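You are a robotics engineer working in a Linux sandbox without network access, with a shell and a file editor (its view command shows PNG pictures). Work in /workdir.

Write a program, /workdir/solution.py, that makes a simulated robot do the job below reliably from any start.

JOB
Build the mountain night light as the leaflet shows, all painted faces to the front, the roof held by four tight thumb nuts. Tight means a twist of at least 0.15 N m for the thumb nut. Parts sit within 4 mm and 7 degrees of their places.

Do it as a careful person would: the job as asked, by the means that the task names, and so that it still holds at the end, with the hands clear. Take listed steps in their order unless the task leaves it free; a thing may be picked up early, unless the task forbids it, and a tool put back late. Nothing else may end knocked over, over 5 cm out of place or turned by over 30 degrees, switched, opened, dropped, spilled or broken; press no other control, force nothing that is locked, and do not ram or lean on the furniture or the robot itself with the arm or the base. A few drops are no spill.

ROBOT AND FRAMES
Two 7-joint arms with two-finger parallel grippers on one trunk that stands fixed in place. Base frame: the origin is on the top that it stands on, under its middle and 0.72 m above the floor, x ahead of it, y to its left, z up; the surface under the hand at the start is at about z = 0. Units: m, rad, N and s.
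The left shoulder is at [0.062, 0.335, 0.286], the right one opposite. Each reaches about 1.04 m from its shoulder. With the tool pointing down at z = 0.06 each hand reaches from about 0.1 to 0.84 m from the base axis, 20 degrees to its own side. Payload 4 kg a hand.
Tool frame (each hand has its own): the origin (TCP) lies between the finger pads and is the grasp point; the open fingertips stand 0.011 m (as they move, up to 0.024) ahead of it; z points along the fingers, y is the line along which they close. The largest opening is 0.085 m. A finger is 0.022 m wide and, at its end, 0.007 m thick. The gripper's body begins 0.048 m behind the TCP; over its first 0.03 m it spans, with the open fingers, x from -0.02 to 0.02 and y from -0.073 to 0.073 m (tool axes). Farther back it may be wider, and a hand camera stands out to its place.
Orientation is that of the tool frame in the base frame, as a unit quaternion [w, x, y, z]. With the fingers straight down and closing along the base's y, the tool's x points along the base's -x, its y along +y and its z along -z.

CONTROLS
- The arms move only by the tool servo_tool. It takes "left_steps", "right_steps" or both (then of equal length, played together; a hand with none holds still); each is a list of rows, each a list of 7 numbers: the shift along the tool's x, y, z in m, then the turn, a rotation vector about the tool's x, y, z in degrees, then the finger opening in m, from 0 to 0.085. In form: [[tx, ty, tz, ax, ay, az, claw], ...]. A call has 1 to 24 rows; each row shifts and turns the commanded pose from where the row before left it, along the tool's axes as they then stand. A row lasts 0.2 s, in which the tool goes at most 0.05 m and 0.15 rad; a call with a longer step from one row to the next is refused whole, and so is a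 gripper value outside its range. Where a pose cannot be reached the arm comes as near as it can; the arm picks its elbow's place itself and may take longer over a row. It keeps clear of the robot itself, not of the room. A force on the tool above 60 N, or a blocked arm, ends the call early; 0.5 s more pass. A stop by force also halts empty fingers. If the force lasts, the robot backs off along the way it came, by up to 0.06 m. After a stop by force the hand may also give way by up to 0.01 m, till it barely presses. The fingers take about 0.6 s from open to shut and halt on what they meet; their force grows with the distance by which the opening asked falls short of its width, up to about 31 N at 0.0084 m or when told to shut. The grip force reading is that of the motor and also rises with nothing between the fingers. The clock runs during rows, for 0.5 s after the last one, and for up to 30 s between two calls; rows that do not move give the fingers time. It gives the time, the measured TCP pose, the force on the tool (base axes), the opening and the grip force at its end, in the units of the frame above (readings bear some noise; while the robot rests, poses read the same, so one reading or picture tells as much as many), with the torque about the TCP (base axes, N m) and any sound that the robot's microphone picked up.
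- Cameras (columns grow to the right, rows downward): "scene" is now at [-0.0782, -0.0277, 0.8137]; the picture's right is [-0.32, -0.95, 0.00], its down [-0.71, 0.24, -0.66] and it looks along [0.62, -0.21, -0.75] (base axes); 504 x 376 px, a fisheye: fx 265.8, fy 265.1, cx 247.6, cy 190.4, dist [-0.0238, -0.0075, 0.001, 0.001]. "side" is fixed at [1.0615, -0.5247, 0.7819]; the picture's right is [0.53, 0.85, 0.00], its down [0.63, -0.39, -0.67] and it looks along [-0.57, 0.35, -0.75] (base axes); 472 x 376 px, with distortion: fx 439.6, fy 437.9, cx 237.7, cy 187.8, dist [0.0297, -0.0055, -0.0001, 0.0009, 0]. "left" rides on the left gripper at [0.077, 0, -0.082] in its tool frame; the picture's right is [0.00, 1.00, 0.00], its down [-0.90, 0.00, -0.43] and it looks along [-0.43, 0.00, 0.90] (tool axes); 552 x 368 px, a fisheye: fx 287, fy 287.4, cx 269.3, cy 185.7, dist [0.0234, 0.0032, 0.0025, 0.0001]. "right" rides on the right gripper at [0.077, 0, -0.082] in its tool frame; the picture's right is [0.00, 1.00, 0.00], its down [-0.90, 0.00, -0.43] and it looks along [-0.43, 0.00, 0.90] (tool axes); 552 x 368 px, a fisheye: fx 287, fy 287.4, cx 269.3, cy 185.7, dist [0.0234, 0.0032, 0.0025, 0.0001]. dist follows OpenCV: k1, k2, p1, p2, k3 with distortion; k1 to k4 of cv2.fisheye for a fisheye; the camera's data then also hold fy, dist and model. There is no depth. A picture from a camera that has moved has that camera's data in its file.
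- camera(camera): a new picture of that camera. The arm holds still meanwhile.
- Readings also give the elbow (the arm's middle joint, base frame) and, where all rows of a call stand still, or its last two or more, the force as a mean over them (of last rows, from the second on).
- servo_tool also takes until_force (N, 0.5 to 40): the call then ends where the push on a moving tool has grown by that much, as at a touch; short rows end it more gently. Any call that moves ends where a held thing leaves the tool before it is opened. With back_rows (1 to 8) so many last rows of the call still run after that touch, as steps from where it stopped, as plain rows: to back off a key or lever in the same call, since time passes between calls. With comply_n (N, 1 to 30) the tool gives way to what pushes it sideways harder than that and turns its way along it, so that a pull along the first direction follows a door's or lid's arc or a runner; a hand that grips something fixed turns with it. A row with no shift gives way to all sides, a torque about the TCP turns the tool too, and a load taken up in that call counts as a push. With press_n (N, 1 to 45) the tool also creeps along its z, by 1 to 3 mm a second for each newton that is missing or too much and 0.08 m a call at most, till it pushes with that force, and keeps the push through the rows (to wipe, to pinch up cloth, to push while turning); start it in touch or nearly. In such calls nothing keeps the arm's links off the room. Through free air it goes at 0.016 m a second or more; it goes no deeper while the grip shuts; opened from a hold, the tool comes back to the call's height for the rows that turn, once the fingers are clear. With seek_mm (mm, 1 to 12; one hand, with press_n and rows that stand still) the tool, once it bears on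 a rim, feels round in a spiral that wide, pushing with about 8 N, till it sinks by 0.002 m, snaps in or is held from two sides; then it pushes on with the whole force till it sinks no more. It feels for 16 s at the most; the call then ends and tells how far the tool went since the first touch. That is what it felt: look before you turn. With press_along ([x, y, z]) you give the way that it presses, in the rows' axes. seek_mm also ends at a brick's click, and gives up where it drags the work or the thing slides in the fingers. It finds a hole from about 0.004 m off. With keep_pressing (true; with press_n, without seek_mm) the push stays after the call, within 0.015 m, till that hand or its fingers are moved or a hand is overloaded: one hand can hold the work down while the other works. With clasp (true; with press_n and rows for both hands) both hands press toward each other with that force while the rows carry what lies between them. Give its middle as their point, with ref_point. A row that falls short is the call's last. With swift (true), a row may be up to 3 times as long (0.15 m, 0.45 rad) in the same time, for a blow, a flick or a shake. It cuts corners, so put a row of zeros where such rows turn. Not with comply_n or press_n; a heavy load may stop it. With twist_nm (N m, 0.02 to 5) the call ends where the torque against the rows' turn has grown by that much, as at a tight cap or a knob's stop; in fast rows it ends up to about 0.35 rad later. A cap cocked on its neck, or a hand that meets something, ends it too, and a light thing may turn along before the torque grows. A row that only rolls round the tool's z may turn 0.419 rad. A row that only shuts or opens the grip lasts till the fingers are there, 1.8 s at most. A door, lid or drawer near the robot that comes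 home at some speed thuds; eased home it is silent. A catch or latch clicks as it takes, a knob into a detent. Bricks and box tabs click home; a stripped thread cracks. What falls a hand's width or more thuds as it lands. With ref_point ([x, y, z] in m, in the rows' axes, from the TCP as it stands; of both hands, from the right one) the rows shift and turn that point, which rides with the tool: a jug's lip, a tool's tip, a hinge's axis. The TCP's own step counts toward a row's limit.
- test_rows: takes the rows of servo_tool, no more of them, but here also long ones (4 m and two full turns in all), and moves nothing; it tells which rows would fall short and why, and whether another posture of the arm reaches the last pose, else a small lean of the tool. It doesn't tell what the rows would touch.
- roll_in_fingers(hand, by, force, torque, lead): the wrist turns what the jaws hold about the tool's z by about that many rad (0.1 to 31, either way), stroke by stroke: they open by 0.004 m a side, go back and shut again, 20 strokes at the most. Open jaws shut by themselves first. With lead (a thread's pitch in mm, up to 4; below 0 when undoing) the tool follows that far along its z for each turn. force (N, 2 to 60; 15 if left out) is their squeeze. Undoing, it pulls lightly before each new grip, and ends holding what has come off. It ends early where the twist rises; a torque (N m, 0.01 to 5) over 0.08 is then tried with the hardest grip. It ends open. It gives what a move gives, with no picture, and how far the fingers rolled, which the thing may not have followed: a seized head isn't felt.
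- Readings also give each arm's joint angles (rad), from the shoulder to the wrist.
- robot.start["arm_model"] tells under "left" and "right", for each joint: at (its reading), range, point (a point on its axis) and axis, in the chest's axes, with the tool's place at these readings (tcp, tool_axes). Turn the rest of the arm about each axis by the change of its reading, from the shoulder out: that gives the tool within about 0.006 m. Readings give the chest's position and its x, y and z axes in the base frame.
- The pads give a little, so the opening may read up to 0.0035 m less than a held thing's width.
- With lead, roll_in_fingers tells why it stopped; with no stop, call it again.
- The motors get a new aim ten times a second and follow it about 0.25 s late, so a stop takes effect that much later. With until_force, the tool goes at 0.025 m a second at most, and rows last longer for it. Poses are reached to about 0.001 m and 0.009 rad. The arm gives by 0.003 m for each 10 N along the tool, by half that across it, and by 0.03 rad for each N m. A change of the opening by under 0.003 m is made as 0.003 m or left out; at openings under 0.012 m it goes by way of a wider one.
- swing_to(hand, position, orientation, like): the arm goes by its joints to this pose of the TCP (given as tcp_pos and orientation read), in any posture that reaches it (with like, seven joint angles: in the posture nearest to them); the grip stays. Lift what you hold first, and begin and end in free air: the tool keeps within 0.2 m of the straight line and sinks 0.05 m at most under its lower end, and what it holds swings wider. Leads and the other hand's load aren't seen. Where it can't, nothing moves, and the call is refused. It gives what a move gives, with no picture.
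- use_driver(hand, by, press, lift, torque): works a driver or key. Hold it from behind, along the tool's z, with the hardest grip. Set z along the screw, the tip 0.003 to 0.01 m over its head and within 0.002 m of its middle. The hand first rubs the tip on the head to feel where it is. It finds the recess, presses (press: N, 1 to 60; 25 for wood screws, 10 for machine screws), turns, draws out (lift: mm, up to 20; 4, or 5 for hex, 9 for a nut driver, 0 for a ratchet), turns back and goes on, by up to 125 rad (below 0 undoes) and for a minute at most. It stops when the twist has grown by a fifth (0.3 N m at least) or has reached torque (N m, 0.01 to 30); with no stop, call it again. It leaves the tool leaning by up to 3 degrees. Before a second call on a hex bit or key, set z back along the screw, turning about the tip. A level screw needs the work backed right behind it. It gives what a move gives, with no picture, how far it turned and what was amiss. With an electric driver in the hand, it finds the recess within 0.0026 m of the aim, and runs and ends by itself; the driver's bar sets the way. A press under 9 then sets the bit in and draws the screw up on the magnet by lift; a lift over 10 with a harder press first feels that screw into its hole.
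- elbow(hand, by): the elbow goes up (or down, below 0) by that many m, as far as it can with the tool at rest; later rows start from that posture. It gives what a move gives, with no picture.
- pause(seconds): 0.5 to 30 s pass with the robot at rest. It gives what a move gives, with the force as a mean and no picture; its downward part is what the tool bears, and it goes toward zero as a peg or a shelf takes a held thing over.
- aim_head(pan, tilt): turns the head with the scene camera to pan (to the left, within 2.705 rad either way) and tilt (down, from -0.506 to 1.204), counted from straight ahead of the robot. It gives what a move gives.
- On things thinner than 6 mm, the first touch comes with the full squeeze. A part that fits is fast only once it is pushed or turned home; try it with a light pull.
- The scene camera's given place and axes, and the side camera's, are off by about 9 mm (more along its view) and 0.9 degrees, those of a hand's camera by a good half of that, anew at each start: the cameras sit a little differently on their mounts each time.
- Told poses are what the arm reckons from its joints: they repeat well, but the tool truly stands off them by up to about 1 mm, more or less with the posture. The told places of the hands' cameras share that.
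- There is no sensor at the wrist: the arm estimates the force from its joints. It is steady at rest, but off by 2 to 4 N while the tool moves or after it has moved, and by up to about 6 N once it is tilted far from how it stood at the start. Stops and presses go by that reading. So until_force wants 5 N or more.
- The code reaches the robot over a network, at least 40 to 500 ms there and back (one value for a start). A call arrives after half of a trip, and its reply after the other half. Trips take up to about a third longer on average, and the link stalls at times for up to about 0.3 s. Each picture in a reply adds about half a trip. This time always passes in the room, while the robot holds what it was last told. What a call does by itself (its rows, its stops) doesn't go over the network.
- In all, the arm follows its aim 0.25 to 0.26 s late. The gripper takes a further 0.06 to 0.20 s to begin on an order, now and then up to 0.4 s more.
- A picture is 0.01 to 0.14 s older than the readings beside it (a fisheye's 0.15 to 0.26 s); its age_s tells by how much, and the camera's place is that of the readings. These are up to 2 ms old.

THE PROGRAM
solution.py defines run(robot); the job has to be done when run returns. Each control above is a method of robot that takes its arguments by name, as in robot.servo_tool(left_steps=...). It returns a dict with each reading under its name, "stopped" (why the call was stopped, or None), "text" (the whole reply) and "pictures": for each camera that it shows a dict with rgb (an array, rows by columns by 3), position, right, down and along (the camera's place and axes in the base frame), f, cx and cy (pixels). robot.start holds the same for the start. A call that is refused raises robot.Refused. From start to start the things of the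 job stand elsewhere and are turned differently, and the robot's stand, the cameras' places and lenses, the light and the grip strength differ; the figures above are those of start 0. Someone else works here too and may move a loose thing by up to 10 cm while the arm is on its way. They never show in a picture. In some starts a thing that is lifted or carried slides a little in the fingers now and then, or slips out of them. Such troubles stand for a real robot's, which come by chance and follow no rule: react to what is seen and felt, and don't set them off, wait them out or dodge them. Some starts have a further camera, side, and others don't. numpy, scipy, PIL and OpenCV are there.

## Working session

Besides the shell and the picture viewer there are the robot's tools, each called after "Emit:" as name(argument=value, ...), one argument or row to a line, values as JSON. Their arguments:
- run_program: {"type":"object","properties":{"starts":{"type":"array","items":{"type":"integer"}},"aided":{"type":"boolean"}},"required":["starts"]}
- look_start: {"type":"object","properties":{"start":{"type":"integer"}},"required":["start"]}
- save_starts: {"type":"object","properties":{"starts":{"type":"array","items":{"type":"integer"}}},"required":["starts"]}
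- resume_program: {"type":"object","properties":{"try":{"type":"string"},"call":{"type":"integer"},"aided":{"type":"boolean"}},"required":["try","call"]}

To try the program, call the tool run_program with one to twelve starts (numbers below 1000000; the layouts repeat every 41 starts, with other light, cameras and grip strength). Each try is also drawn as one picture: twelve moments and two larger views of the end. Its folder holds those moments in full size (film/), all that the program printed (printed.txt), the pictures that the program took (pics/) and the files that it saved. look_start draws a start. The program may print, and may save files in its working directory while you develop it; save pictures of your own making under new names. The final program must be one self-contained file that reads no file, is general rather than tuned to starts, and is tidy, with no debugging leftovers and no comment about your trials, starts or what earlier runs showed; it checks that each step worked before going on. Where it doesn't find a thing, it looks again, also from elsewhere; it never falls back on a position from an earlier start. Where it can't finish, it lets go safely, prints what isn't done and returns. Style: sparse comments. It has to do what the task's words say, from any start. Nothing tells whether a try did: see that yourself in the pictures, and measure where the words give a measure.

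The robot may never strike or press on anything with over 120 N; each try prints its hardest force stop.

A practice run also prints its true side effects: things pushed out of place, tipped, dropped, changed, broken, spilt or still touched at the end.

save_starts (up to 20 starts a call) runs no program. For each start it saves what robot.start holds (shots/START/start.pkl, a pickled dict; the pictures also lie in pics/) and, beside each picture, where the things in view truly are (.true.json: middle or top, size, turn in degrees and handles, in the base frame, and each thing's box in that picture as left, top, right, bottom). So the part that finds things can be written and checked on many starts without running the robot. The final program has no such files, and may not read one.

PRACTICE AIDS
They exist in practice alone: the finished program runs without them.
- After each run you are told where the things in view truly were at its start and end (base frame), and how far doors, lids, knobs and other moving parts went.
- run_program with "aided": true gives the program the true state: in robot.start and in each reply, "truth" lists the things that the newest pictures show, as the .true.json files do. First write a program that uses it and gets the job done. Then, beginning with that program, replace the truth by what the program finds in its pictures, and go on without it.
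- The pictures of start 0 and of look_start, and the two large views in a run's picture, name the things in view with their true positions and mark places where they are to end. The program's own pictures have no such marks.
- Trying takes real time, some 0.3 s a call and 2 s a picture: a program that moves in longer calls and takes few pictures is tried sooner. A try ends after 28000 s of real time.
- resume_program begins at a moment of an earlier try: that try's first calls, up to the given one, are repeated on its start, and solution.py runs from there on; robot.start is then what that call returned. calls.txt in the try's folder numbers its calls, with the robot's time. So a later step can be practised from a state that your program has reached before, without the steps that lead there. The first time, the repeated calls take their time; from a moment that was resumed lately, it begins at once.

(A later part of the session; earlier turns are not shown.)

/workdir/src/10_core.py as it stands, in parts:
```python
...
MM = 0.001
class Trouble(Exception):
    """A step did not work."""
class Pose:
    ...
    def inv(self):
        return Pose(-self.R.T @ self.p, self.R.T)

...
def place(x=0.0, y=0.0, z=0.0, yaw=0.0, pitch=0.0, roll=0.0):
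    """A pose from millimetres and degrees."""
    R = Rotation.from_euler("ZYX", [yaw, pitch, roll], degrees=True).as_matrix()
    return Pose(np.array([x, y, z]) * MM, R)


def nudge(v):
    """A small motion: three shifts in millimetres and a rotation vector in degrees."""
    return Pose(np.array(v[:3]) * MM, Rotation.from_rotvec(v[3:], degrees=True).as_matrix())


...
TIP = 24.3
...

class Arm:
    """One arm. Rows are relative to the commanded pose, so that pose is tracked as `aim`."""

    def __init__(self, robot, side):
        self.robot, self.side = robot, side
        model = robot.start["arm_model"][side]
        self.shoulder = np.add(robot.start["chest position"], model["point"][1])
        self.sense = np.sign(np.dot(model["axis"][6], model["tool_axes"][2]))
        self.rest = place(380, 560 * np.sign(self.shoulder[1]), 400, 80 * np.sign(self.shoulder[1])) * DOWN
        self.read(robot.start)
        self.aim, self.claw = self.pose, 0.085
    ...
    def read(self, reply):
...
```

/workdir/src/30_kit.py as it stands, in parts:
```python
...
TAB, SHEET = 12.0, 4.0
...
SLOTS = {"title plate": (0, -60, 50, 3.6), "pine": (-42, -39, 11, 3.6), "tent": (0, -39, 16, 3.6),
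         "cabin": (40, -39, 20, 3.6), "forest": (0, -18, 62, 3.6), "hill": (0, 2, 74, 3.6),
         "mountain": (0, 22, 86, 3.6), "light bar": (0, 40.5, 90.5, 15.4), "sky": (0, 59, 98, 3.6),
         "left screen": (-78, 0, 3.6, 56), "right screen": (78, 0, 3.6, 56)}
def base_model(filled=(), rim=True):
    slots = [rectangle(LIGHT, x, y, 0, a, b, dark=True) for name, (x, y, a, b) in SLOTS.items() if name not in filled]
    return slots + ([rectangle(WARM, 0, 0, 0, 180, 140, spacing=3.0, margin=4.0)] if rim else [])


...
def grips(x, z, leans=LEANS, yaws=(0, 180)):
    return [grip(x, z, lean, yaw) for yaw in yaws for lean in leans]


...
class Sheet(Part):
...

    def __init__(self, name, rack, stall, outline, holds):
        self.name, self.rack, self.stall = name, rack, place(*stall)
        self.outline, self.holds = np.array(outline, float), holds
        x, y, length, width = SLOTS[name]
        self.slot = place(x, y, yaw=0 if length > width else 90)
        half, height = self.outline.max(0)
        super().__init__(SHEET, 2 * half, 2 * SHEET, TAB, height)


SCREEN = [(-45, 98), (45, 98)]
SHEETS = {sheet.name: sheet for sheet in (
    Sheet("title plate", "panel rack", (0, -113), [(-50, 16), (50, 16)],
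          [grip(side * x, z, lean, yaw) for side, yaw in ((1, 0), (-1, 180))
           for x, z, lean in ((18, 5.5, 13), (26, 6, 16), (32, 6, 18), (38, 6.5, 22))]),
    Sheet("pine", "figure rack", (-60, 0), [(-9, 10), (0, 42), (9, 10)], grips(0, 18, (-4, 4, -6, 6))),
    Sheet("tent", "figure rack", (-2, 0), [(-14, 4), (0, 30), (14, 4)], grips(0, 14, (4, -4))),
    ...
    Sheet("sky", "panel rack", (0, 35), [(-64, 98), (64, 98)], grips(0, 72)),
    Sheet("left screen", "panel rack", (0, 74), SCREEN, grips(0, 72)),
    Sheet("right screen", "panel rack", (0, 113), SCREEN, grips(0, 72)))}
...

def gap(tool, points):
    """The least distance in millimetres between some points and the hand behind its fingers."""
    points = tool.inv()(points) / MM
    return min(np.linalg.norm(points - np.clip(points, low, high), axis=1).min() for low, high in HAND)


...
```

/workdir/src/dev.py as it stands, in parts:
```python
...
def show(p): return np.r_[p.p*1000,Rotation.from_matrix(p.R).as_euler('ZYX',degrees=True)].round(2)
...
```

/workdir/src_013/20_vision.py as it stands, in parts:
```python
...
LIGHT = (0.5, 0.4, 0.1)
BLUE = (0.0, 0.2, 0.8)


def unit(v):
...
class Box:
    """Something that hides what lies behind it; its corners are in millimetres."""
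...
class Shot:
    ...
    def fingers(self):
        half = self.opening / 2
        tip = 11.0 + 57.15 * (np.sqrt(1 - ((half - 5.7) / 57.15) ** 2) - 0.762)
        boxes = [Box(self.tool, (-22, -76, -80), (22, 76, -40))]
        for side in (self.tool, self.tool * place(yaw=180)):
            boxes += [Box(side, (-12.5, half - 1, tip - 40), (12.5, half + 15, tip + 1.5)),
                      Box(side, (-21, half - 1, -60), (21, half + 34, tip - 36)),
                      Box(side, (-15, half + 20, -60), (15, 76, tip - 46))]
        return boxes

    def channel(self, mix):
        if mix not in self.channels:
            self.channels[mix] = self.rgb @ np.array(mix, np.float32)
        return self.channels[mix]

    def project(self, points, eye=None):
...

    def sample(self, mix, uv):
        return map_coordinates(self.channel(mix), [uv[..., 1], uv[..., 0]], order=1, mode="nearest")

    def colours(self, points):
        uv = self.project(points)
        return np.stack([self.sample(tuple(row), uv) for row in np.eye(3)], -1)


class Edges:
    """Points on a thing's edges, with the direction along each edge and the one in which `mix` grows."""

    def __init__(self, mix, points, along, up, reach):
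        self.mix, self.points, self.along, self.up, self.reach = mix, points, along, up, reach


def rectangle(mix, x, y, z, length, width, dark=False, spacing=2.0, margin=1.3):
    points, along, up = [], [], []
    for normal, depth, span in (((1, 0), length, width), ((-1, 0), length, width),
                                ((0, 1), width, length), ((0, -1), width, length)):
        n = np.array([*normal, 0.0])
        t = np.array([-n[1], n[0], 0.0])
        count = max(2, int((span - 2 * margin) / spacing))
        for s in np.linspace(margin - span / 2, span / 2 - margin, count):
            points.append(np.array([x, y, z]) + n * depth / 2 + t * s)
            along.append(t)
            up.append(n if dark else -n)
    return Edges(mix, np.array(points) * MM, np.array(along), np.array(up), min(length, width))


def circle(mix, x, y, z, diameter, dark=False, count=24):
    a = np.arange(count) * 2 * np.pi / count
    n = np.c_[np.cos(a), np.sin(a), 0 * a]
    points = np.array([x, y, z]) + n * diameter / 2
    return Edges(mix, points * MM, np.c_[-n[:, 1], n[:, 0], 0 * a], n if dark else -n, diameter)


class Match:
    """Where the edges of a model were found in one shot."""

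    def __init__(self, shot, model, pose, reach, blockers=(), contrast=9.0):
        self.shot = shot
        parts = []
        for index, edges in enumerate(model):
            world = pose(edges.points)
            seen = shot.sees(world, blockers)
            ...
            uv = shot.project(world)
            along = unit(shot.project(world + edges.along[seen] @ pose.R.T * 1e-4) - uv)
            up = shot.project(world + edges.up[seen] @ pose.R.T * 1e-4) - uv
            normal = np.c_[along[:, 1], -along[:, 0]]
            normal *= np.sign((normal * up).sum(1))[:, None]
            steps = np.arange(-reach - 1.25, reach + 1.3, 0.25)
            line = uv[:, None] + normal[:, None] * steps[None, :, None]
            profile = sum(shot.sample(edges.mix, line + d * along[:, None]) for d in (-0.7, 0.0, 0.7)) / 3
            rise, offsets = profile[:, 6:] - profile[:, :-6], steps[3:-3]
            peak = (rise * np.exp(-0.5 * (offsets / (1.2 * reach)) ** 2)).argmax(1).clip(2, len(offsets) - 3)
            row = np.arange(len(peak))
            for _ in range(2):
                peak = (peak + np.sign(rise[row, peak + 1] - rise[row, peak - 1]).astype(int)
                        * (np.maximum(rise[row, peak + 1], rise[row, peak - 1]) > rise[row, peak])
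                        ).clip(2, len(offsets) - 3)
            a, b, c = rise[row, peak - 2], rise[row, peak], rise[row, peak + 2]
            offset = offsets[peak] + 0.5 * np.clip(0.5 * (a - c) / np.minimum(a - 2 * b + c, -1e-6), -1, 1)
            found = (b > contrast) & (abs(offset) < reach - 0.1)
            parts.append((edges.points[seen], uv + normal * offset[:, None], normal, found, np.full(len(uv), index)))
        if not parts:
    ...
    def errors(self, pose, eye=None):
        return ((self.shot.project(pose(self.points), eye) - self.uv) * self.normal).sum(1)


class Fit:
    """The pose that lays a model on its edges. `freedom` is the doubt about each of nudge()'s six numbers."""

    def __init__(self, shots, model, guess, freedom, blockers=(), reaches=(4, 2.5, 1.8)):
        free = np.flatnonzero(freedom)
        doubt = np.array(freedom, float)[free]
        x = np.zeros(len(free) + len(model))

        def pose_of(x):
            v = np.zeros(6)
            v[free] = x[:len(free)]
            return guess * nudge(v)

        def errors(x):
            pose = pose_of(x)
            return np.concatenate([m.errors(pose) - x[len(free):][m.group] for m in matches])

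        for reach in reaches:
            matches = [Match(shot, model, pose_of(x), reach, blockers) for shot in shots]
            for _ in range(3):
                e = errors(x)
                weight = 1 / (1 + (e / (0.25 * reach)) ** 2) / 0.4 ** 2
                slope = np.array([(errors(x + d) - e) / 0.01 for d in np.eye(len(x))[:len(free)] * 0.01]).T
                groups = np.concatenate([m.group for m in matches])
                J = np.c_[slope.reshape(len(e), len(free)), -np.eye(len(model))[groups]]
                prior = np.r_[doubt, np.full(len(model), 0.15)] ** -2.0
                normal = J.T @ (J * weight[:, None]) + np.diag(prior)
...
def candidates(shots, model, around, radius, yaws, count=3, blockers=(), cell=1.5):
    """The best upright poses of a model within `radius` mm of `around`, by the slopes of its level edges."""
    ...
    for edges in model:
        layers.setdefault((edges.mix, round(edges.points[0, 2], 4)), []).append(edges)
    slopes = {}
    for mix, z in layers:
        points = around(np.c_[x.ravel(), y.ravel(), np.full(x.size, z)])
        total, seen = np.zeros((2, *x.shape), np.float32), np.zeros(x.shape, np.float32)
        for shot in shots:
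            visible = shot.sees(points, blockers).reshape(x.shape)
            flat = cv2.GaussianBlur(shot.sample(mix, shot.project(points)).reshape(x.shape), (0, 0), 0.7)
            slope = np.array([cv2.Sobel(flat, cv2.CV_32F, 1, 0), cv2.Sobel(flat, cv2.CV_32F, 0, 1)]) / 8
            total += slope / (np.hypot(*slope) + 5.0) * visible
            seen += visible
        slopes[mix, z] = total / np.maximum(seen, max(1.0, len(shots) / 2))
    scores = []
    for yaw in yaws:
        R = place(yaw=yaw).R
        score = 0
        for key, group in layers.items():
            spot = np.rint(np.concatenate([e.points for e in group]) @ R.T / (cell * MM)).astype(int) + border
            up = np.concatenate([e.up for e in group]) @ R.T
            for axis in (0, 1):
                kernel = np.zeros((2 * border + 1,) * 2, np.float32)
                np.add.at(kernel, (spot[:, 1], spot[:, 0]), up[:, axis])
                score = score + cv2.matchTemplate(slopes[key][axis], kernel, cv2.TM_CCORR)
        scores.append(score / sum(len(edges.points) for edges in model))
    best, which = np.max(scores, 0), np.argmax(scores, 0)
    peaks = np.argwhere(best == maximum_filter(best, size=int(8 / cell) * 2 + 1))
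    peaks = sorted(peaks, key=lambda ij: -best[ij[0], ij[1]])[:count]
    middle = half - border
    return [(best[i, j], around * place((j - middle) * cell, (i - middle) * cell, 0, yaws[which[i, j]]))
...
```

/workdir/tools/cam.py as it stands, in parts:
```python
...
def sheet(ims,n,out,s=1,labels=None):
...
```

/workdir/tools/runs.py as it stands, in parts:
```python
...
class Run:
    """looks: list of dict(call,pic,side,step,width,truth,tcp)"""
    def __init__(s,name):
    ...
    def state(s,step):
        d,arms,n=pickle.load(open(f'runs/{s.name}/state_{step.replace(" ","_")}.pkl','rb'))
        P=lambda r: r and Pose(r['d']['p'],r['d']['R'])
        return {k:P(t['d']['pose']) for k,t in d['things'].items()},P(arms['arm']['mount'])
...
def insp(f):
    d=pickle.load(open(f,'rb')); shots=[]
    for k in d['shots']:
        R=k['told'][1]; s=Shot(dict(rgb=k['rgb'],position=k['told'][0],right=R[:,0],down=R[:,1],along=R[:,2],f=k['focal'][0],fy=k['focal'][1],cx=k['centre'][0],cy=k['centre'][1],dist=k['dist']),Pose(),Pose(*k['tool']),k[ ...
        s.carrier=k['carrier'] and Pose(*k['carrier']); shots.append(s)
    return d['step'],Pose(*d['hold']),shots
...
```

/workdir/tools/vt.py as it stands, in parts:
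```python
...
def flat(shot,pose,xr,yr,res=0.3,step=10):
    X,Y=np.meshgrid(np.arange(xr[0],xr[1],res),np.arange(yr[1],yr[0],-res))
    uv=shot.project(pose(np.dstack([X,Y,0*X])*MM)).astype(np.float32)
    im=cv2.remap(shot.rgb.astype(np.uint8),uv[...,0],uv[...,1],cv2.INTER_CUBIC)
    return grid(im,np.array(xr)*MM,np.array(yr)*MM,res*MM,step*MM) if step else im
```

View /workdir/view/a.png

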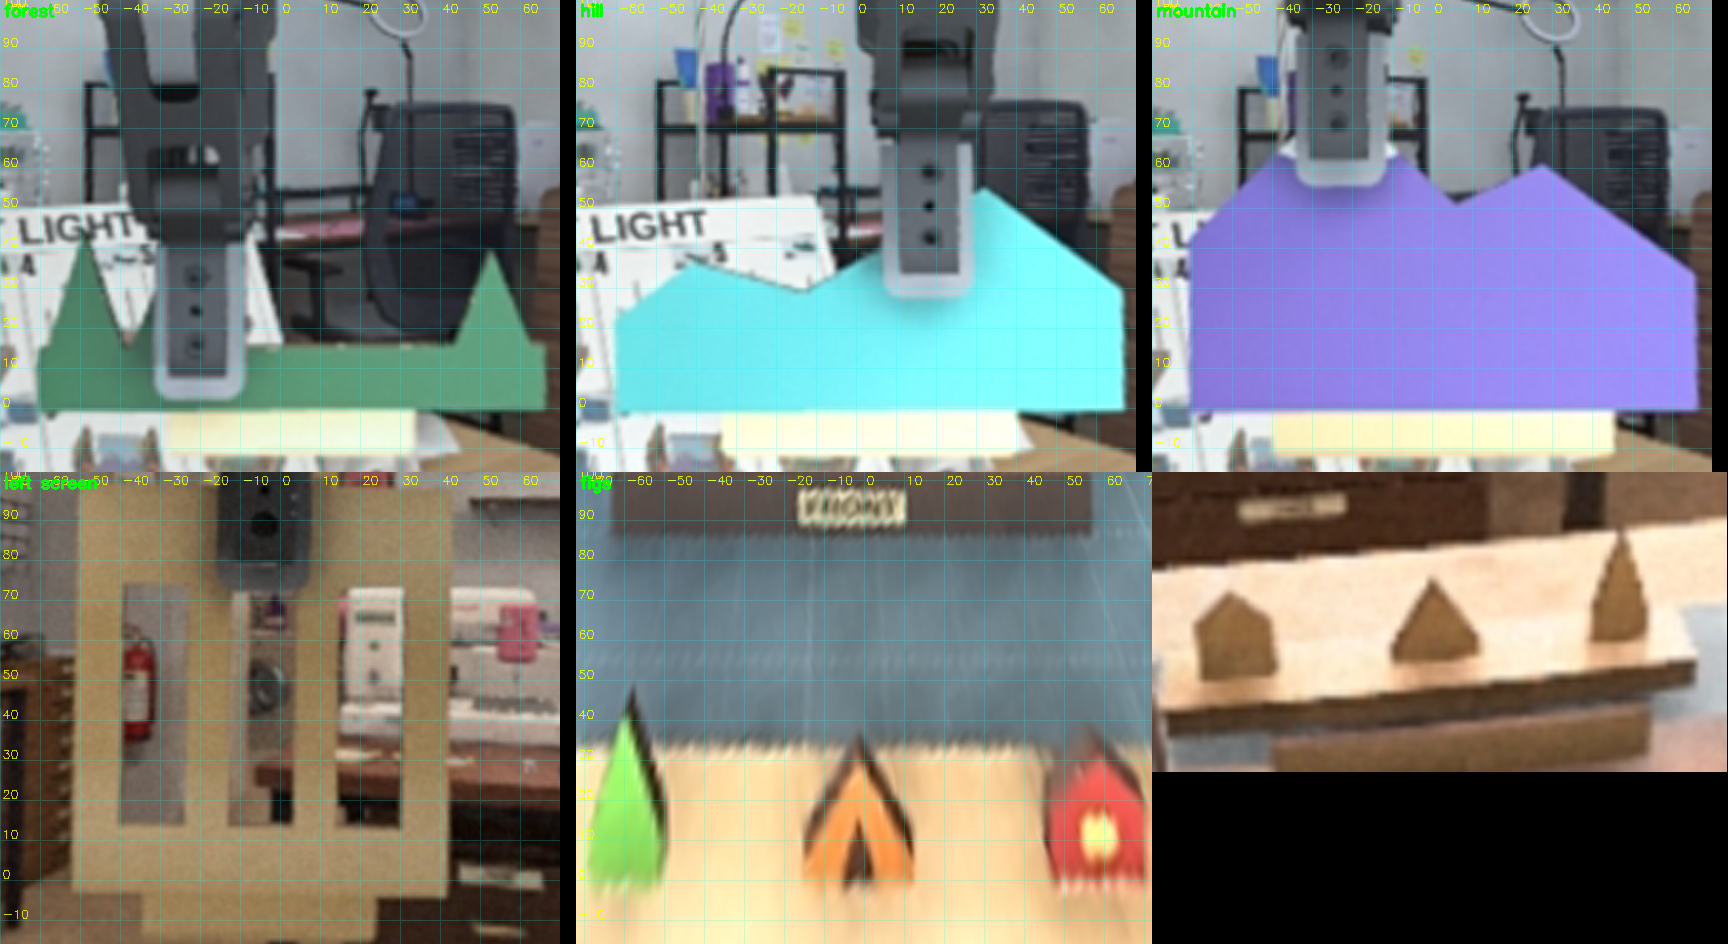

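```bash
cd /workdir && cp -r src src_016 && python3 - <<'E'
s=open('src/20_vision.py').read()
s=s.replace('''BLUE = (0.0, 0.2, 0.8)
''','''BLUE = (0.0, 0.2, 0.8)
ANY = None
''')
s=s.replace('''        half = self.opening / 2
        tip = 11.0 + 57.15 * (np.sqrt(1 - ((half - 5.7) / 57.15) ** 2) - 0.762)
''','''        half, tip = self.opening / 2, tip_at(self.opening)
''')
s=s.replace('''    def sample(self, mix, uv):
        return map_coordinates(self.channel(mix), [uv[..., 1], uv[..., 0]], order=1, mode="nearest")

    def colours(self, points):
        uv = self.project(points)
        return np.stack([self.sample(tuple(row), uv) for row in np.eye(3)], -1)
''','''    def sample(self, mix, uv):
        if mix is ANY:
            return np.stack([self.sample(tuple(row), uv) for row in np.eye(3)], -1)
        return map_coordinates(self.channel(mix), [uv[..., 1], uv[..., 0]], order=1, mode="nearest")
''')
s=s.replace('''    def __init__(self, mix, points, along, up, reach):
        self.mix, self.points, self.along, self.up, self.reach = mix, points, along, up, reach
''','''    def __init__(self, mix, points, along, up):
        self.mix, self.points, self.along, self.up = mix, points, along, up
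''')
s=s.replace(", np.array(up), min(length, width))",", np.array(up))").replace("n if dark else -n, diameter)","n if dark else -n)")
s=s.replace('''class Match:''','''def lines(mix, corners, z=0.0, spacing=1.5, margin=0.8):
    """Edges from corner to corner; `mix` grows to their right."""
    points, along = [], []
    corners = np.c_[corners, np.full(len(corners), z)]
    for a, b in zip(corners, corners[1:]):
        length = np.linalg.norm(b - a)
        for s in np.linspace(margin, length - margin, max(2, int(length / spacing))):
            points.append(a + (b - a) * s / length)
            along.append((b - a) / length)
    return Edges(mix, np.array(points) * MM, np.array(along), np.cross(along, [0, 0, 1]))


def doubled(x, y):
    """A direction at twice its angle, which makes it equal to its opposite."""
    return np.array([x * x - y * y, 2 * x * y])


class Match:''')
s=s.replace('''steps[3:-3]
''','''steps[3:-3]
            if edges.mix is ANY:
                rise = np.sqrt((rise ** 2).mean(-1))
''')
s=s.replace('''            flat = cv2.GaussianBlur(shot.sample(mix, shot.project(points)).reshape(x.shape), (0, 0), 0.7)
            slope = np.array([cv2.Sobel(flat, cv2.CV_32F, 1, 0), cv2.Sobel(flat, cv2.CV_32F, 0, 1)]) / 8
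''','''            flat = cv2.GaussianBlur(shot.sample(mix, shot.project(points).reshape(*x.shape, 2)), (0, 0), 0.7)
            slope = np.array([cv2.Sobel(flat, cv2.CV_32F, 1, 0), cv2.Sobel(flat, cv2.CV_32F, 0, 1)]) / 8
            if mix is ANY:
                slope = doubled(*slope).mean(-1)
                slope /= np.sqrt(np.hypot(*slope)) + 1e-6
''')
s=s.replace("total += slope / (np.hypot(*slope) + 5.0) * visible","total += slope / (np.hypot(*slope) + 3.3 * cell) * visible")
s=s.replace('''for e in group]) @ R.T
            for axis''','''for e in group]) @ R.T
            if key[0] is ANY:
                up = doubled(*up.T[:2]).T
            for axis''')
s+='''

def fit_in_hand(sheet, hold, shots):
    """The tool's pose on a held sheet, from pictures of another camera that is placed by the holding finger."""
    side = np.sign(shots[0].carrier.inv()(shots[0].eye.p)[1])
    fingers = [shot.carrier * place(yaw=90 - 90 * side) * place(0, SHEET / 2, TIP, roll=-90) for shot in shots]
    middle = Pose(np.mean([finger.p for finger in fingers], 0), fingers[0].R)
    for shot, finger in zip(shots, fingers):
        shot.eye, shot.blockers = middle * finger.inv() * shot.told, []
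    shift = middle.inv() * candidates(shots, FINGER, middle, 14, [0.0], 1, cell=0.7)[0][1]
    doubt = np.r_[3, 3, 3, 1, 1, 1, np.full(len(FINGER), 0.3)]

    def residuals(x):
        return np.concatenate([(m.errors(finger, m.shot.told * nudge(x[:6])) - x[6:][m.group]) / 0.3
                               for m, finger in zip(matches, fingers)] + [x / doubt])

    x = np.zeros(len(doubt))
    for reach, guess in ((2.2, shift), (1.8, Pose())):
        for shot in shots:
            shot.eye = shot.told * nudge(x[:6])
        matches = [Match(shot, FINGER, finger * guess, reach, contrast=3.0) for shot, finger in zip(shots, fingers)]
        x = least_squares(residuals, x, x_scale=doubt, loss="soft_l1").x
    for shot in shots:
        shot.eye = hold * shot.carrier.inv() * shot.told * nudge(x[:6])
        shot.blockers = [Box(hold, (-12.5, -10, -15), (12.5, 10, TIP + 1)), Box(hold, (-20, -30, -90), (20, 30, -15))]
    face = place(y=SHEET / 2 * np.sign(shots[0].eye.p[1]), roll=90)
    guesses = candidates(shots, sheet.model, face * place(y=-5), 21, np.arange(-16, 17, 1.0), cell=1.0)
    fit = max((Fit(shots, sheet.model, guess, (2, 2, 0, 0, 0, 2), reaches=(2.5, 1.8)) for _, guess in guesses),
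              key=lambda fit: fit.good.sum())
    log("  in hand", x, show(fit.pose * face.inv()), fit.share, fit.expected.sum())
    if fit.share < 0.5:
        raise Trouble("it is not clearly seen in the fingers")
    return face * fit.pose.inv() * hold
'''
open('src/20_vision.py','w').write(s)

s=open('src/10_core.py').read()
s=s.replace('''

class Arm:''','''

def tip_at(opening):
    """How far the fingertips stand ahead of the TCP."""
    return 11.0 + 57.15 * (np.sqrt(1 - ((opening / 2 - 5.7) / 57.15) ** 2) - 0.762)


class Arm:''')
open('src/10_core.py','w').write(s)

s=open('src/30_kit.py').read()
s=s.replace('''    def __init__(self, name, rack, stall, outline, holds):
        self.name, self.rack, self.stall = name, rack, place(*stall)
        self.outline, self.holds = np.array(outline, float), holds
        x, y, length, width = SLOTS[name]
        self.slot = place(x, y, yaw=0 if length > width else 90)
        half, height = self.outline.max(0)
''','''    def __init__(self, name, rack, stall, skyline, holds, windows=()):
        self.name, self.rack, self.stall, self.holds = name, rack, place(*stall), holds
        x, y, length, width = SLOTS[name]
        self.slot = place(x, y, yaw=0 if length > width else 90)
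        (half, height), tab = np.max(skyline, 0), max(length, width) / 2 - 0.5
        foot = [(half, 0), (tab, 0), (tab, 0.5 - TAB), (-tab, 0.5 - TAB), (-tab, 0), (-half, 0)]
        self.model = [lines(ANY, corners + corners[:1]) for corners in (skyline + foot, *windows)]
''')
s=s.replace('''SCREEN = [(-45, 98), (45, 98)]
''','''SCREEN = [(-45, 98), (45, 98)]
WINDOWS = [[(x - 8, 17), (x + 8, 17), (x + 8, 76), (x - 8, 76)] for x in (-26, 0, 26)]
''').replace("SCREEN, grips(0, 72))","SCREEN, grips(0, 72), WINDOWS)")
s=s.replace('''

def gap(''','''FINGER = [lines(LIGHT, [(-7, 34), (-7, 6), (7, 6), (7, 34)], 7.0, 1.0),
          lines(ANY, [(-10.8, 34), (-10.8, 3), (-8, 0), (8, 0), (10.8, 3), (10.8, 34)], 5.0, 1.0),
          circle(LIGHT, 0, 24, 13, 2.8, dark=True, count=10)]


def gap(''')
open('src/30_kit.py','w').write(s)
E
cat > /tmp/a.py <<'E'
exec(open('tools/runs.py').read())
def log(*a): print(tag,*[np.round(v,2) for v in a[1:]])
for r in sys.argv[1:]:
  n={}
  for f in sorted(glob.glob(f'runs/{r}/insp_*.pkl')):
    step,hold,shots=insp(f); n[step]=n.get(step,0)+1
    if step not in SHEETS or n[step]>3: continue
    tag=f'{r[9:]:2} {step[:6]:6}'
    try: fit_in_hand(SHEETS[step],hold,shots)
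    except Trouble as e: print(e)
E
time python3 /tmp/a.py 015_start12 015_start15 015_start8 015_start9 015_start60 016_start14 | sed 's/   */ /g'
```

```text
12 title [-0.02 13.03 -3.91 2.42 -0.75 0.26 -0.06 -0.04 0.07] [ 1.18 0. 0.65 -0. 0.26 -0. ] 0.83 296
12 pine [-5.5 7.89 -4.98 1.11 0.62 -0.67 -0.01 -0.01 0.18] [ 0.73 0. 1.15 0. -0.8 -0. ] 0.8 76
12 tent [-5.76 9.68 -3.5 1.56 0.77 -0.6 0. 0.02 0.25] [ 0.96 -0. 1.33 -0. 0.95 -0. ] 0.87 83
12 cabin [-3.95 9.76 -3.47 1.55 0.26 0.03 -0.04 0.1 0.21] [ 0.82 0. 0.92 -0. 0.36 -0. ] 0.89 94
12 forest [-8.66 6.82 -1.74 0.83 1.54 -0.54 -0.28 -0.07 -0.04] [-10.53 0. 11.88 0. -0.04 -0. ] 0.45 458
it is not clearly seen in the fingers
12 hill [-1.29 10.63 -4.78 1.78 -0.37 0.4 0.02 -0. 0.31] [-0.19 0. 0.67 -0. 0.6 -0. ] 0.74 426
12 mounta [-25.69 12.81 -1.54 1.96 5.6 -3.21 -0.5 -0.67 -0.05] [-0.6 0. 1.85 0. -3.52 -0. ] 0.47 468
it is not clearly seen in the fingers
12 sky [-4.19 13.33 -7.98 2.69 0.26 -0.22 0.02 -0. -0.1 ] [ 0.52 0. -0.25 0. -0.1 -0. ] 0.58 590
12 left s [-3.84 12.64 -5.65 2.35 0.19 -0.21 0.08 0.12 0.25] [ 1.22 -0. -4.68 0. -0.31 -0. ] 0.69 1054
12 left s [-5.67 8.54 -6.12 1.37 0.64 -0.42 -0.02 0.01 0.24] [ 0.94 -0. -4.42 0. -0.07 -0. ] 0.79 1054
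12 left s [-7.3 16.67 -8.41 3.47 1.03 -0.47 0.15 -0.04 0.19] [ 0.08 -0. -17.25 -0. 0.49 -0. ] 0.67 1078
15 title [ 6.34 16.27 3.58 3.25 -0.13 0.63 -0.19 -0.5 0.11] [ 0.81 -0. -0.56 -0. 0.92 -0. ] 0.32 293
it is not clearly seen in the fingers
15 pine [ 4.67 10.27 -2.22 2.13 0.23 0.85 -0.5 -0.82 0.05] [ 11.93 -0. -20.2 -0. 15.06 -0. ] 0.35 160
it is not clearly seen in the fingers
15 tent [ 7.81 11.51 -1.12 2.33 -0.49 1.8 -0.38 -0.78 0.14] [ 0.36 0. -1.04 0. -0.9 -0. ] 0.58 93
15 cabin [ 5.16 20.19 1.83 4.51 0.3 1.73 -0.08 -0.42 0.35] [ 1.88 -0. -17.77 0. -0.46 -0. ] 0.33 147
it is not clearly seen in the fingers
15 forest [ 8.99 16.9 3.26 3.49 -0.85 0.89 -0.31 -0.5 0.44] [ 1.28 -0. -0.04 0. -0.07 -0. ] 0.38 499
it is not clearly seen in the fingers
15 hill [-8.84 5.89 -5.15 1.3 3.1 -0.84 -0.59 -0.98 0.63] [-2.14 -0. -1.7 -0. 1.74 -0. ] 0.3 422
it is not clearly seen in the fingers
15 mounta [19.38 6.05 0.61 0.27 -3.05 2.46 -0.46 -0.73 0.01] [ 1.56 -0. 1.27 0. -0.77 -0. ] 0.43 468
it is not clearly seen in the fingers
15 sky [ 5.97 2.91 -1.97 0.06 -0.12 1.19 -0.48 -1.03 0.21] [ 2.48 0. 1.12 0. -0.22 -0. ] 0.36 590
it is not clearly seen in the fingers
15 left s [ 34.4 -13.82 0.33 -2.92 -5.85 3.45 -0.63 -1.02 -0.01] [ 4.73 -0. -5.54 0. -0.37 -0. ] 0.3 1066
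it is not clearly seen in the fingers
8 title [ 0.96 10.44 3.64 2.28 0.22 0.73 0.04 0.1 0.27] [ 0.32 0. 0.42 -0. 0.17 -0. ] 0.83 297
8 pine [-3.68 7.46 1.33 1.51 1.45 -0.18 0.01 -0.03 0.29] [ 0.82 0. 0.63 0. -0.35 -0. ] 0.86 80
8 tent [-4.1 8.02 4.81 1.62 1.59 -0.41 0.14 0.19 0.24] [ 0.67 -0. 1.12 0. -1.15 -0. ] 0.92 84
8 cabin [-1.3 7.6 2.46 1.57 0.94 0.27 0.02 0.06 0.26] [ 0.59 0. 0.77 -0. 0.64 -0. ] 0.88 93
8 forest [-11.61 2.25 3.49 0.08 3.55 -0.87 -0.31 -0.36 0.14] [ 0.33 0. 1.58 0. -1.29 -0. ] 0.57 475
8 hill [ 0.48 10.73 2.89 2.32 0.4 0.74 -0.24 -0.04 0.25] [ 0.37 0. 0.25 -0. 0.8 -0. ] 0.71 424
8 mounta [-9.31 14.05 1.38 3.15 2.93 -1.1 -0.24 -0.19 0.13] [ 0.17 0. -0.2 0. -1.11 -0. ] 0.56 468
9 title [ 6.97 6.92 6.68 1.73 -0.37 0.93 0.12 0.16 0.38] [-1.17 0. 1.35 0. -0.54 -0. ] 0.52 297
9 pine [12.44 3.98 6.37 0.98 -1.77 1.54 0.07 0.05 0.24] [ 4.21 -0. -27. -0. 14.87 -0. ] 0.38 160
it is not clearly seen in the fingers
9 tent [13.67 7.79 7.72 2.02 -2.16 1.61 0.25 0.1 0.21] [-0.15 0. 1.99 -0. 0.4 -0. ] 0.42 81
it is not clearly seen in the fingers
9 cabin [14.15 5.8 5.24 1.41 -2.23 1.74 0.19 -0.07 0.24] [ 15.05 -0. -13.99 0. -2.76 -0. ] 0.28 144
it is not clearly seen in the fingers
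9 cabin [ 5.96 4.83 5.8 1.27 -0.17 0.7 0.1 0.1 0.39] [ 0.16 0. -0.42 -0. 1.59 -0. ] 0.58 91
9 cabin [ 7.98 3.51 4.53 0.9 -0.57 0.83 0.06 0.04 0.24] [ -2.81 -0. -11.7 -0. 8.7 -0. ] 0.42 120
it is not clearly seen in the fingers
9 forest [12.42 4.85 9.03 1.13 -1.81 1.15 0.18 0.26 0.13] [-1.27 0. 1.88 0. -0.85 -0. ] 0.43 494
it is not clearly seen in the fingers
9 hill [-4.96 11.82 7.62 2.9 2.66 -1.1 0.28 0.13 0.39] [-0.88 0. 1.61 -0. 1.48 -0. ] 0.54 426
9 mounta [13.12 3.91 4.86 0.9 -1.68 1.94 0.12 0.02 0.14] [ 0.41 0. 1.06 0. -1.69 -0. ] 0.5 470
9 sky [ 4.72 7.48 3.44 2.16 0.24 0.54 -0.09 -0.19 0.28] [-0.59 0. 0.23 -0. 0.01 -0. ] 0.46 592
it is not clearly seen in the fingers
9 left s [ 6.67 10.31 2.34 2.99 -0.35 0.6 0.14 -0.01 0.32] [-0.86 -0. -1.11 -0. 0.08 -0. ] 0.56 1042
60 title [ 9.01 2.62 7.52 -0.14 -1.82 0.66 0.01 0.03 0.29] [-0.52 0. 1.73 0. -0.69 -0. ] 0.5 270
it is not clearly seen in the fingers
60 pine [-0.43 6.88 6.02 1.11 0.63 -0.15 -0.02 -0.05 0.09] [-0.45 0. 0.96 -0. 1.15 -0. ] 0.71 78
60 tent [ 1.75 10.33 7.47 2.05 0.01 0.01 0.01 0.06 0.3 ] [-0.12 0. 1.07 -0. 0.02 -0. ] 0.89 84
60 cabin [ 3.18 9.87 8.74 1.9 -0.29 0.32 0.09 0.08 0.21] [-0.2 0. 1.28 0. -1.56 -0. ] 0.85 85
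14 forest [-0.91 2.34 4.52 1.52 0.02 0.64 0.09 0.19 0.33] [ -4.44 -0. -20.77 -0. 6.52 -0. ] 0.72 507
14 forest [ 3.32 2.49 4.85 1.59 -1.05 1.12 -0.05 0.13 0.31] [ -4.4 -0. -20.47 -0. 5.97 -0. ] 0.69 507
14 forest [ 0.1 6.92 6.16 2.68 -0.43 0.54 0.2 0.26 0.35] [ -4.79 -0. -20.42 -0. 6.68 -0. ] 0.69 507
14 hill [ 0.88 4.09 4.74 1.93 -0.5 0.76 0.19 0.19 0.31] [ 0.76 -0. -16.36 0. -0.05 -0. ] 0.39 424
it is not clearly seen in the fingers
14 hill [ 0.78 3.62 4.92 1.85 -0.48 0.82 0.17 0.19 0.25] [ 5.44 -0. -16.17 0. -0.48 -0. ] 0.43 428
it is not clearly seen in the fingers
14 hill [ 0.56 4.43 5.46 2.1 -0.51 0.67 0.14 0.22 0.25] [ 5.75 -0. -16.02 0. -0.17 -0. ] 0.44 429
it is not clearly seen in the fingers
real	0m9.724s
user	0m10.371s
sys	0m0.252s
```

```bash
cd /workdir && python3 - <<'E'
s=open('src/20_vision.py').read()
s=s[:s.index('def fit_in_hand')]+'''def fit_in_hand(sheet, hold, shots, tools):
    """The tool's pose on a held sheet, from pictures that the other hand took with the tool at `tools`."""
    for shot, tool in zip(shots, tools):
        shot.eye, shot.blockers = hold * tool.inv() * shot.eye, []
    finger = hold * place(yaw=180 * (hold.inv()(shots[0].eye.p)[1] < 0)) * place(0, SHEET / 2, TIP, roll=-90)
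    guess = candidates(shots, FINGER, finger, 4.5, [0.0], 1, cell=0.5)[0][1]
    seen = Fit(shots, FINGER, guess, (0.4, 0.4, 0, 0, 0, 0), reaches=(1.8, 1.8), contrast=3.0)
    for shot in shots:
        shot.eye = finger * seen.pose.inv() * shot.eye
        shot.blockers = [Box(hold, (-12.5, -10, -15), (12.5, 10, TIP + 1)), Box(hold, (-20, -30, -90), (20, 30, -15))]
    face = place(y=SHEET / 2 * np.sign(shots[0].eye.p[1]), roll=90)
    guesses = candidates(shots, sheet.model, face * place(y=-8), 24, np.arange(-16, 17, 1.0), cell=1.0)
    fit = max((Fit(shots, sheet.model, guess, (2, 2, 0, 0, 0, 2), reaches=(2.5, 1.8)) for _, guess in guesses),
              key=lambda fit: fit.good.sum() / (fit.expected.sum() + 20))
    log("  in hand", show(finger.inv() * seen.pose)[:2], seen.share, show(fit.pose * face.inv())[::2], fit.share, fit.expected.sum())
    if fit.share < 0.45:
        raise Trouble("it is not clearly seen in the fingers")
    return face * fit.pose.inv() * hold
'''
s=s.replace("blockers=(), reaches=(4, 2.5, 1.8)):","blockers=(), reaches=(4, 2.5, 1.8), contrast=9.0):").replace("pose_of(x), reach, blockers) for","pose_of(x), reach, blockers, contrast) for")
open('src/20_vision.py','w').write(s)
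E
cat > tools/inhand.py <<'E'
exec(open('tools/runs.py').read())
def log(*a):
    if VERB: print(tag,*[np.round(v,2) for v in a[1:]])
VERB=1; ALL=[]; _F=Fit
def Fit(*a,**k): f=_F(*a,**k); FITS.append(f); return f
def go(runs):
  global tag,FITS
  for r in runs:
    n={}; mount=None; FITS=[]
    for f in sorted(glob.glob(f'runs/{r}/insp_*.pkl')):
        step,hold,shots=insp(f); n[step]=n.get(step,0)+1
        if step not in SHEETS or n[step]>3: continue
        if mount is None:
            B=Run(r).state(step)[0]['base']; s=shots[1]; m=base_model(['title plate'])
            g=candidates([s],m,B,25,[0.],1)[0][1]; fit=Fit([s],m,g,(5,5,5,1,1,1)); mount=s.told.inv()*B*fit.pose.inv()*s.told
            if VERB: print('mount',show(mount),fit.share,fit.spread)
        for s in shots: s.eye=s.told*mount
        tag=f'{r[9:]:2} {step[:6]:6}'; FITS=[]
        try: fit_in_hand(SHEETS[step],hold,shots,[s.carrier for s in shots]); ALL.append((r,step,FITS[0],max(FITS[1:],key=lambda fit: fit.good.sum() / (fit.expected.sum() + 20))))
        except Trouble as e: print(e)
RUNS='015_start12 015_start15 015_start8 015_start9 015_start60 016_start14'.split()
if __name__=='__main__': go(sys.argv[1:] or RUNS)
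E
python3 tools/inhand.py | sed 's/   */ /g'
```

```text
mount [-3.68 0.6 -9. 0.15 0.11 -0.26] 0.9837618403247632 [0.09 0.16 0.24 0.08 0.09 0.07]
12 title [ 0.32 -1.23] 0.83 [0.53 0.7 0.12] 0.82 297
12 pine [ 0.62 -1.21] 0.86 [0.46 1.15 0.3 ] 0.77 77
12 tent [ 0.61 -1.13] 0.87 [0.93 1.2 1.09] 0.88 85
12 cabin [ 0.15 -1.12] 0.89 [0.92 0.56 0.17] 0.93 95
12 forest [ 0.03 -0.75] 0.86 [-10.66 11.54 1. ] 0.73 476
12 hill [ 0.8 -1.05] 0.87 [-0.05 0.86 0.27] 0.81 424
12 mounta [ 0.13 -0.89] 0.76 [1.22 0.39 0.31] 0.75 470
12 sky [ 0.47 -0.58] 0.89 [0.14 0.55 0.09] 0.93 592
12 left s [ 0.56 -0.71] 0.86 [ 0.72 -4.82 0.21] 0.71 1054
12 left s [ 0.56 -0.62] 0.86 [ 0.7 -4.4 0.21] 0.77 1054
12 left s [ 0.36 -0.81] 0.85 [ 0.09 -15.32 0.71] 0.77 1078
mount [ 3.6 3.17 7.04 0.86 0.5 -0.23] 0.9603658536585366 [0.05 0.12 0.17 0.08 0.1 0.07]
15 title [ 0.18 -1.1 ] 0.87 [ 0.47 0.83 -0.04] 0.74 291
15 pine [ 0.03 -0.62] 0.9 [ 0.27 1.08 -0.37] 0.86 78
15 tent [ 0.04 -0.72] 0.88 [0.26 0.64 0.22] 0.93 89
15 cabin [ 0.45 -0.73] 0.77 [0.08 1.03 1.35] 0.77 91
15 forest [ 0.12 -0.83] 0.88 [ 1.1 1.16 -0.13] 0.67 502
15 hill [-0.32 -0.38] 0.89 [-0.06 0.66 -0.02] 0.76 422
15 mounta [ 0.42 -0.93] 0.74 [ 0.09 0.62 -0.07] 0.71 468
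15 sky [-0.41 -0.72] 0.8 [ 0.29 1.09 -0.12] 0.81 592
15 left s [0.07 0.26] 0.75 [-0.01 0.01 -0.1 ] 0.76 1042
mount [-2.04 -2.2 -2.61 0.26 1.02 -0.59] 0.9862068965517241 [0.1 0.15 0.24 0.08 0.09 0.06]
8 title [ 0.15 -0.63] 0.9 [-0.42 0.34 -0.23] 0.91 297
8 pine [ 0.31 -0.71] 0.89 [0.72 0.64 0.35] 0.86 81
8 tent [ 0.32 -0.7 ] 0.83 [0.64 0.86 1.04] 0.93 86
8 cabin [ 0.34 -0.55] 0.86 [0.66 0.71 0.48] 0.87 93
8 forest [-0.2 -1.01] 0.8 [0.94 1.24 0.14] 0.79 472
8 hill [ 0.55 -0.54] 0.92 [0.57 0.5 0.26] 0.83 424
8 mounta [-0.15 -0.71] 0.8 [0.77 0.29 0.28] 0.83 468
mount [ 6.36 -2.57 2.94 0.57 -0.02 -0.16] 0.9630156472261735 [0.06 0.13 0.18 0.07 0.1 0.07]
9 title [-0.75 -1.51] 0.88 [-0.84 1.32 -0.14] 0.59 297
9 pine [-0.83 -1.42] 0.86 [ 4.53 -26.74 15.15] 0.39 160
it is not clearly seen in the fingers
9 tent [-0.7 -1.21] 0.81 [ 1.98 3.11 12.08] 0.37 93
it is not clearly seen in the fingers
9 cabin [-0.63 -1.88] 0.69 [ -2.36 -11.42 8.55] 0.4 120
it is not clearly seen in the fingers
9 cabin [-0.76 -1.44] 0.8 [ 0.09 -0.59 1.93] 0.54 96
9 cabin [-0.25 -1.76] 0.81 [ -2.63 -11.58 8.68] 0.43 120
it is not clearly seen in the fingers
9 forest [-0.25 -1.6 ] 0.8 [-0.19 1.43 -0.08] 0.62 493
9 hill [-1.08 -1.65] 0.8 [-1.23 1.47 -0.15] 0.68 424
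9 mounta [-0.14 -1.37] 0.66 [ 0.2 0.66 -0.2 ] 0.61 468
9 sky [-0.64 -0.9 ] 0.84 [-0.9 0.92 -0.09] 0.73 592
9 left s [-0.66 -0.68] 0.85 [-0.56 0.29 -0.12] 0.61 1040
mount [ 0.94 1.55 4.35 0.15 0.12 -0.05] 0.9636627906976745 [0.05 0.12 0.16 0.07 0.1 0.06]
60 title [ 0.49 -1.18] 0.82 [ 0.52 1.06 -0.35] 0.76 271
60 pine [ 0.58 -0.64] 0.83 [-0.5 1.04 1.22] 0.69 78
60 tent [ 0.5 -0.35] 0.87 [ 0.04 1.47 -0.95] 0.78 85
60 cabin [ 0.76 -0.16] 0.8 [-0.07 1.23 -1.19] 0.84 85
mount [ 0.8 -5.76 0.2 0.53 -0.3 -0.01] 0.9341238471673254 [0.05 0.12 0.15 0.07 0.1 0.06]
14 forest [-0.46 -1.39] 0.85 [ -3.83 -21.07 6.85] 0.74 508
14 forest [-0.43 -1.04] 0.88 [ -3.72 -20.97 6.79] 0.71 507
14 forest [-1.03 -1.27] 0.81 [ -3.71 -20.62 6.67] 0.77 507
14 hill [-0.83 -1.42] 0.81 [ 0.06 -16.74 0.25] 0.46 426
14 hill [-0.86 -1.14] 0.83 [ 5.94 -16.3 -0.13] 0.43 429
it is not clearly seen in the fingers
14 hill [-0.83 -0.94] 0.8 [ 0.1 -16.38 -0.08] 0.46 424
```

```bash
cd /workdir && cat > /tmp/a.py <<'E'
exec(open('tools/runs.py').read())
ims=[];L=[]
for run,c in (('015_start9',84),('015_start9',114),('015_start9',144),('015_start9',198),('015_start9',245)):
    step,hold,shots=insp(f'runs/{run}/insp_{int(c):04d}.pkl')
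    for s in shots:
        P=s.carrier*hold.inv(); side=np.sign(P.inv()(s.eye.p)[1])
        ims.append(flat(s,P*place(y=2*side,roll=90),(-40,30),(-35,45),0.25,0)); L.append(step)
sheet(ims[::2]+ims[1::2],5,'view/a.png',labels=L[::2]*2)
E
python3 /tmp/a.py
```

```text
(no output)
```

View /workdir/view/a.png

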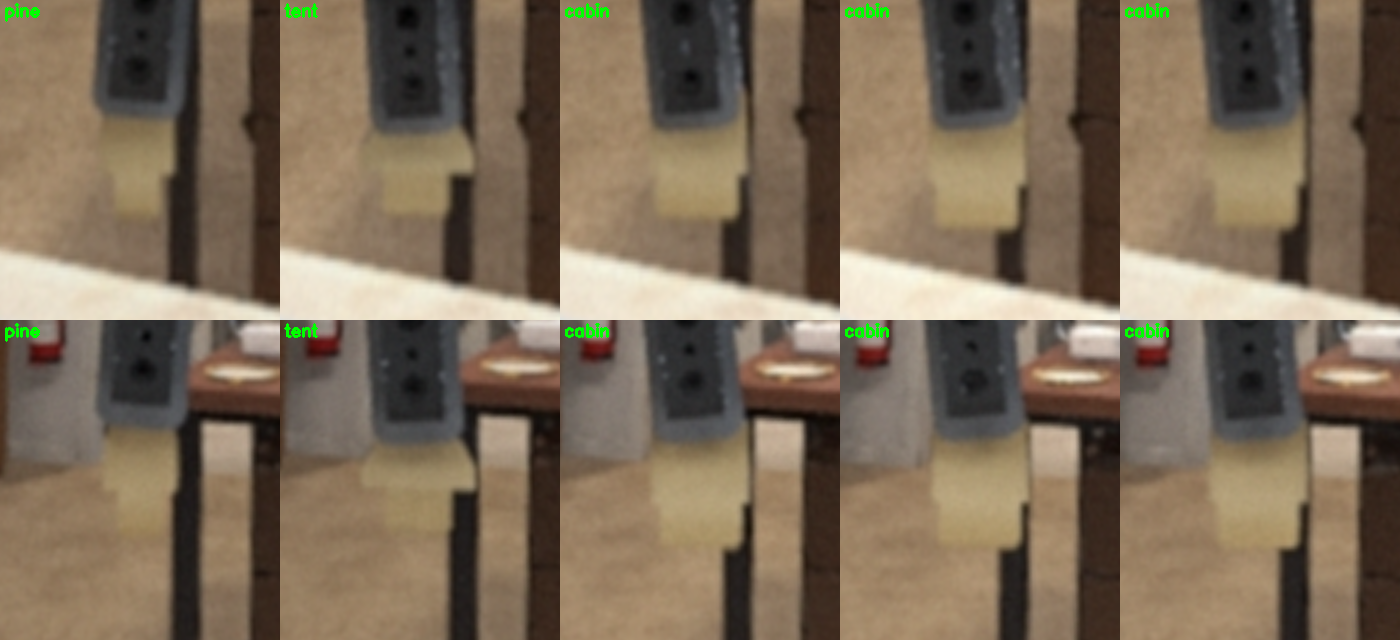

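```bash
cd /workdir && python3 - <<'E'
s=open('src/20_vision.py').read()
s=s.replace("ANY = None\n","ANY = None\nOPPONENTS = ((0.4, 0.4, 0.2), (1.5, -1.5, 0.0), (0.6, 0.6, -1.2))\n")
s=s.replace("self.sample(tuple(row), uv) for row in np.eye(3)]","self.sample(mix, uv) for mix in OPPONENTS]")
s=s.replace("rise = np.sqrt((rise ** 2).mean(-1))","rise = np.linalg.norm(rise, axis=-1)").replace("doubled(*slope).mean(-1)","doubled(*slope).sum(-1)")
open('src/20_vision.py','w').write(s)
E
python3 tools/inhand.py 015_start9 016_start14 015_start60 | sed 's/   */ /g'
cat > /tmp/a.py <<'E'
__name__='x'
exec(open('tools/inhand.py').read()); VERB=0; go(RUNS[:5])
# residual per straight edge, mm outward
import collections
for name in SHEETS:
    R=collections.defaultdict(list)
    for r,step,ff,f in ALL:
        if step!=name: continue
        for m in f.matches:
            e=m.errors(f.pose)
            for p,err,g,nrm in zip(m.points,e,m.group,m.normal):
                E=SHEETS[name].model[g]; i=np.argmin(np.linalg.norm(E.points-p,axis=1)); seg=(abs(np.diff(E.along[:i+1],axis=0)).sum(1)>1e-6).sum()
                k=((m.shot.project(f.pose(p+E.up[i]*MM))-m.shot.project(f.pose(p)))*nrm).sum()
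                R[g,seg].append(err/k)
    print(name,[f'{g}.{s}:{np.median(v):.1f}' for (g,s),v in sorted(R.items())])
E
python3 /tmp/a.py | tr -d "',"
```

```text
mount [ 6.36 -2.57 2.94 0.57 -0.02 -0.16] 0.9630156472261735 [0.06 0.13 0.18 0.07 0.1 0.07]
9 title [-0.75 -1.49] 0.88 [-0.83 1.3 -0.14] 0.63 297
9 pine [-0.84 -1.29] 0.86 [ 4.01 -30.7 14.83] 0.41 160
it is not clearly seen in the fingers
9 tent [-0.7 -1.16] 0.81 [ 1.76 3.51 13.83] 0.36 91
it is not clearly seen in the fingers
9 cabin [-0.62 -1.78] 0.69 [-0. 2.32 -0.47] 0.49 81
9 cabin [-0.78 -1.4 ] 0.8 [-0.34 -0.79 1.32] 0.61 90
9 cabin [-0.25 -1.74] 0.8 [ 0.07 -0.06 2.09] 0.51 92
9 forest [-0.3 -1.56] 0.82 [-0.21 1.33 -0.07] 0.64 493
9 hill [-1.07 -1.55] 0.8 [-1.19 1.36 -0.14] 0.73 424
9 mounta [-0.18 -1.37] 0.66 [ 0.14 0.66 -0.17] 0.67 468
9 sky [-0.64 -0.86] 0.85 [-0.92 0.89 -0.08] 0.83 592
9 left s [-0.66 -0.71] 0.86 [-0.6 0.34 -0.1 ] 0.71 1040
mount [ 0.8 -5.76 0.2 0.53 -0.3 -0.01] 0.9341238471673254 [0.05 0.12 0.15 0.07 0.1 0.06]
14 forest [-0.44 -1.28] 0.86 [ -3.88 -21.17 6.86] 0.78 508
14 forest [-0.42 -1.01] 0.88 [ -3.75 -20.99 6.79] 0.74 507
14 forest [-1. -1.26] 0.83 [ -3.71 -20.65 6.68] 0.78 507
14 hill [-0.8 -1.42] 0.83 [ 0.12 -16.77 0.21] 0.47 426
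14 hill [-0.84 -1.1 ] 0.85 [ 6.85 -16.77 0.01] 0.4 429
it is not clearly seen in the fingers
14 hill [-0.81 -0.9 ] 0.81 [ 0.36 -16.68 -0.08] 0.44 426
it is not clearly seen in the fingers
mount [ 0.94 1.55 4.35 0.15 0.12 -0.05] 0.9636627906976745 [0.05 0.12 0.16 0.07 0.1 0.06]
60 title [ 0.46 -1.15] 0.82 [ 0.5 1.05 -0.33] 0.81 271
60 pine [ 0.57 -0.62] 0.84 [-0.49 0.89 1.06] 0.72 78
60 tent [ 0.5 -0.32] 0.88 [ 0.05 1.42 -0.81] 0.76 85
60 cabin [ 0.77 -0.11] 0.8 [-0.06 1.12 -1.11] 0.92 86
it is not clearly seen in the fingers
it is not clearly seen in the fingers
title plate [0.0:0.1 0.1:0.4 0.2:0.4 0.3:0.7 0.4:-0.4 0.5:0.7 0.6:0.2 0.7:0.4]
pine [0.0:0.3 0.1:0.4 0.2:0.1 0.3:0.5 0.4:0.6 0.5:0.2 0.6:0.8 0.7:0.5 0.8:0.0]
tent [0.0:0.3 0.1:0.3 0.2:0.1 0.3:0.6 0.4:0.6 0.5:0.2 0.6:0.8 0.7:0.7 0.8:0.1]
cabin [0.1:0.2 0.2:0.1 0.3:0.5 0.4:0.8 0.5:0.2 0.6:0.4 0.7:0.6 0.8:0.1]
forest [0.0:0.3 0.1:0.5 0.2:-0.2 0.3:-0.1 0.4:-0.5 0.5:0.1 0.6:-0.5 0.7:0.8 0.8:0.5 0.9:0.1 0.10:0.3 0.11:0.6 0.12:0.0 0.13:0.8 0.14:0.2 0.15:0.4]
hill [0.0:0.5 0.1:-0.4 0.2:-0.1 0.3:0.2 0.4:0.3 0.5:0.4 0.6:0.7 0.7:-0.0 0.8:0.9 0.9:0.3 0.10:0.4]
mountain [0.0:-0.1 0.1:-0.1 0.2:-0.7 0.3:0.0 0.4:0.3 0.5:0.2 0.6:0.8 0.7:-0.3 0.8:0.8 0.9:0.2 0.10:0.3]
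sky [0.0:0.3 0.1:0.5 0.2:0.7 0.3:0.8 0.4:0.1 0.5:1.0 0.6:0.5 0.7:0.5]
left screen [0.0:0.4 0.1:0.5 0.2:0.3 0.3:0.8 0.4:-0.3 0.5:0.6 0.6:0.3 0.7:0.3 1.0:-0.9 1.1:0.2 1.2:1.3 1.3:-0.2 2.0:-1.0 2.1:0.2 2.3:0.1 3.0:-0.5 3.1:0.1 3.2:1.3 3.3:0.3]
right screen []
```

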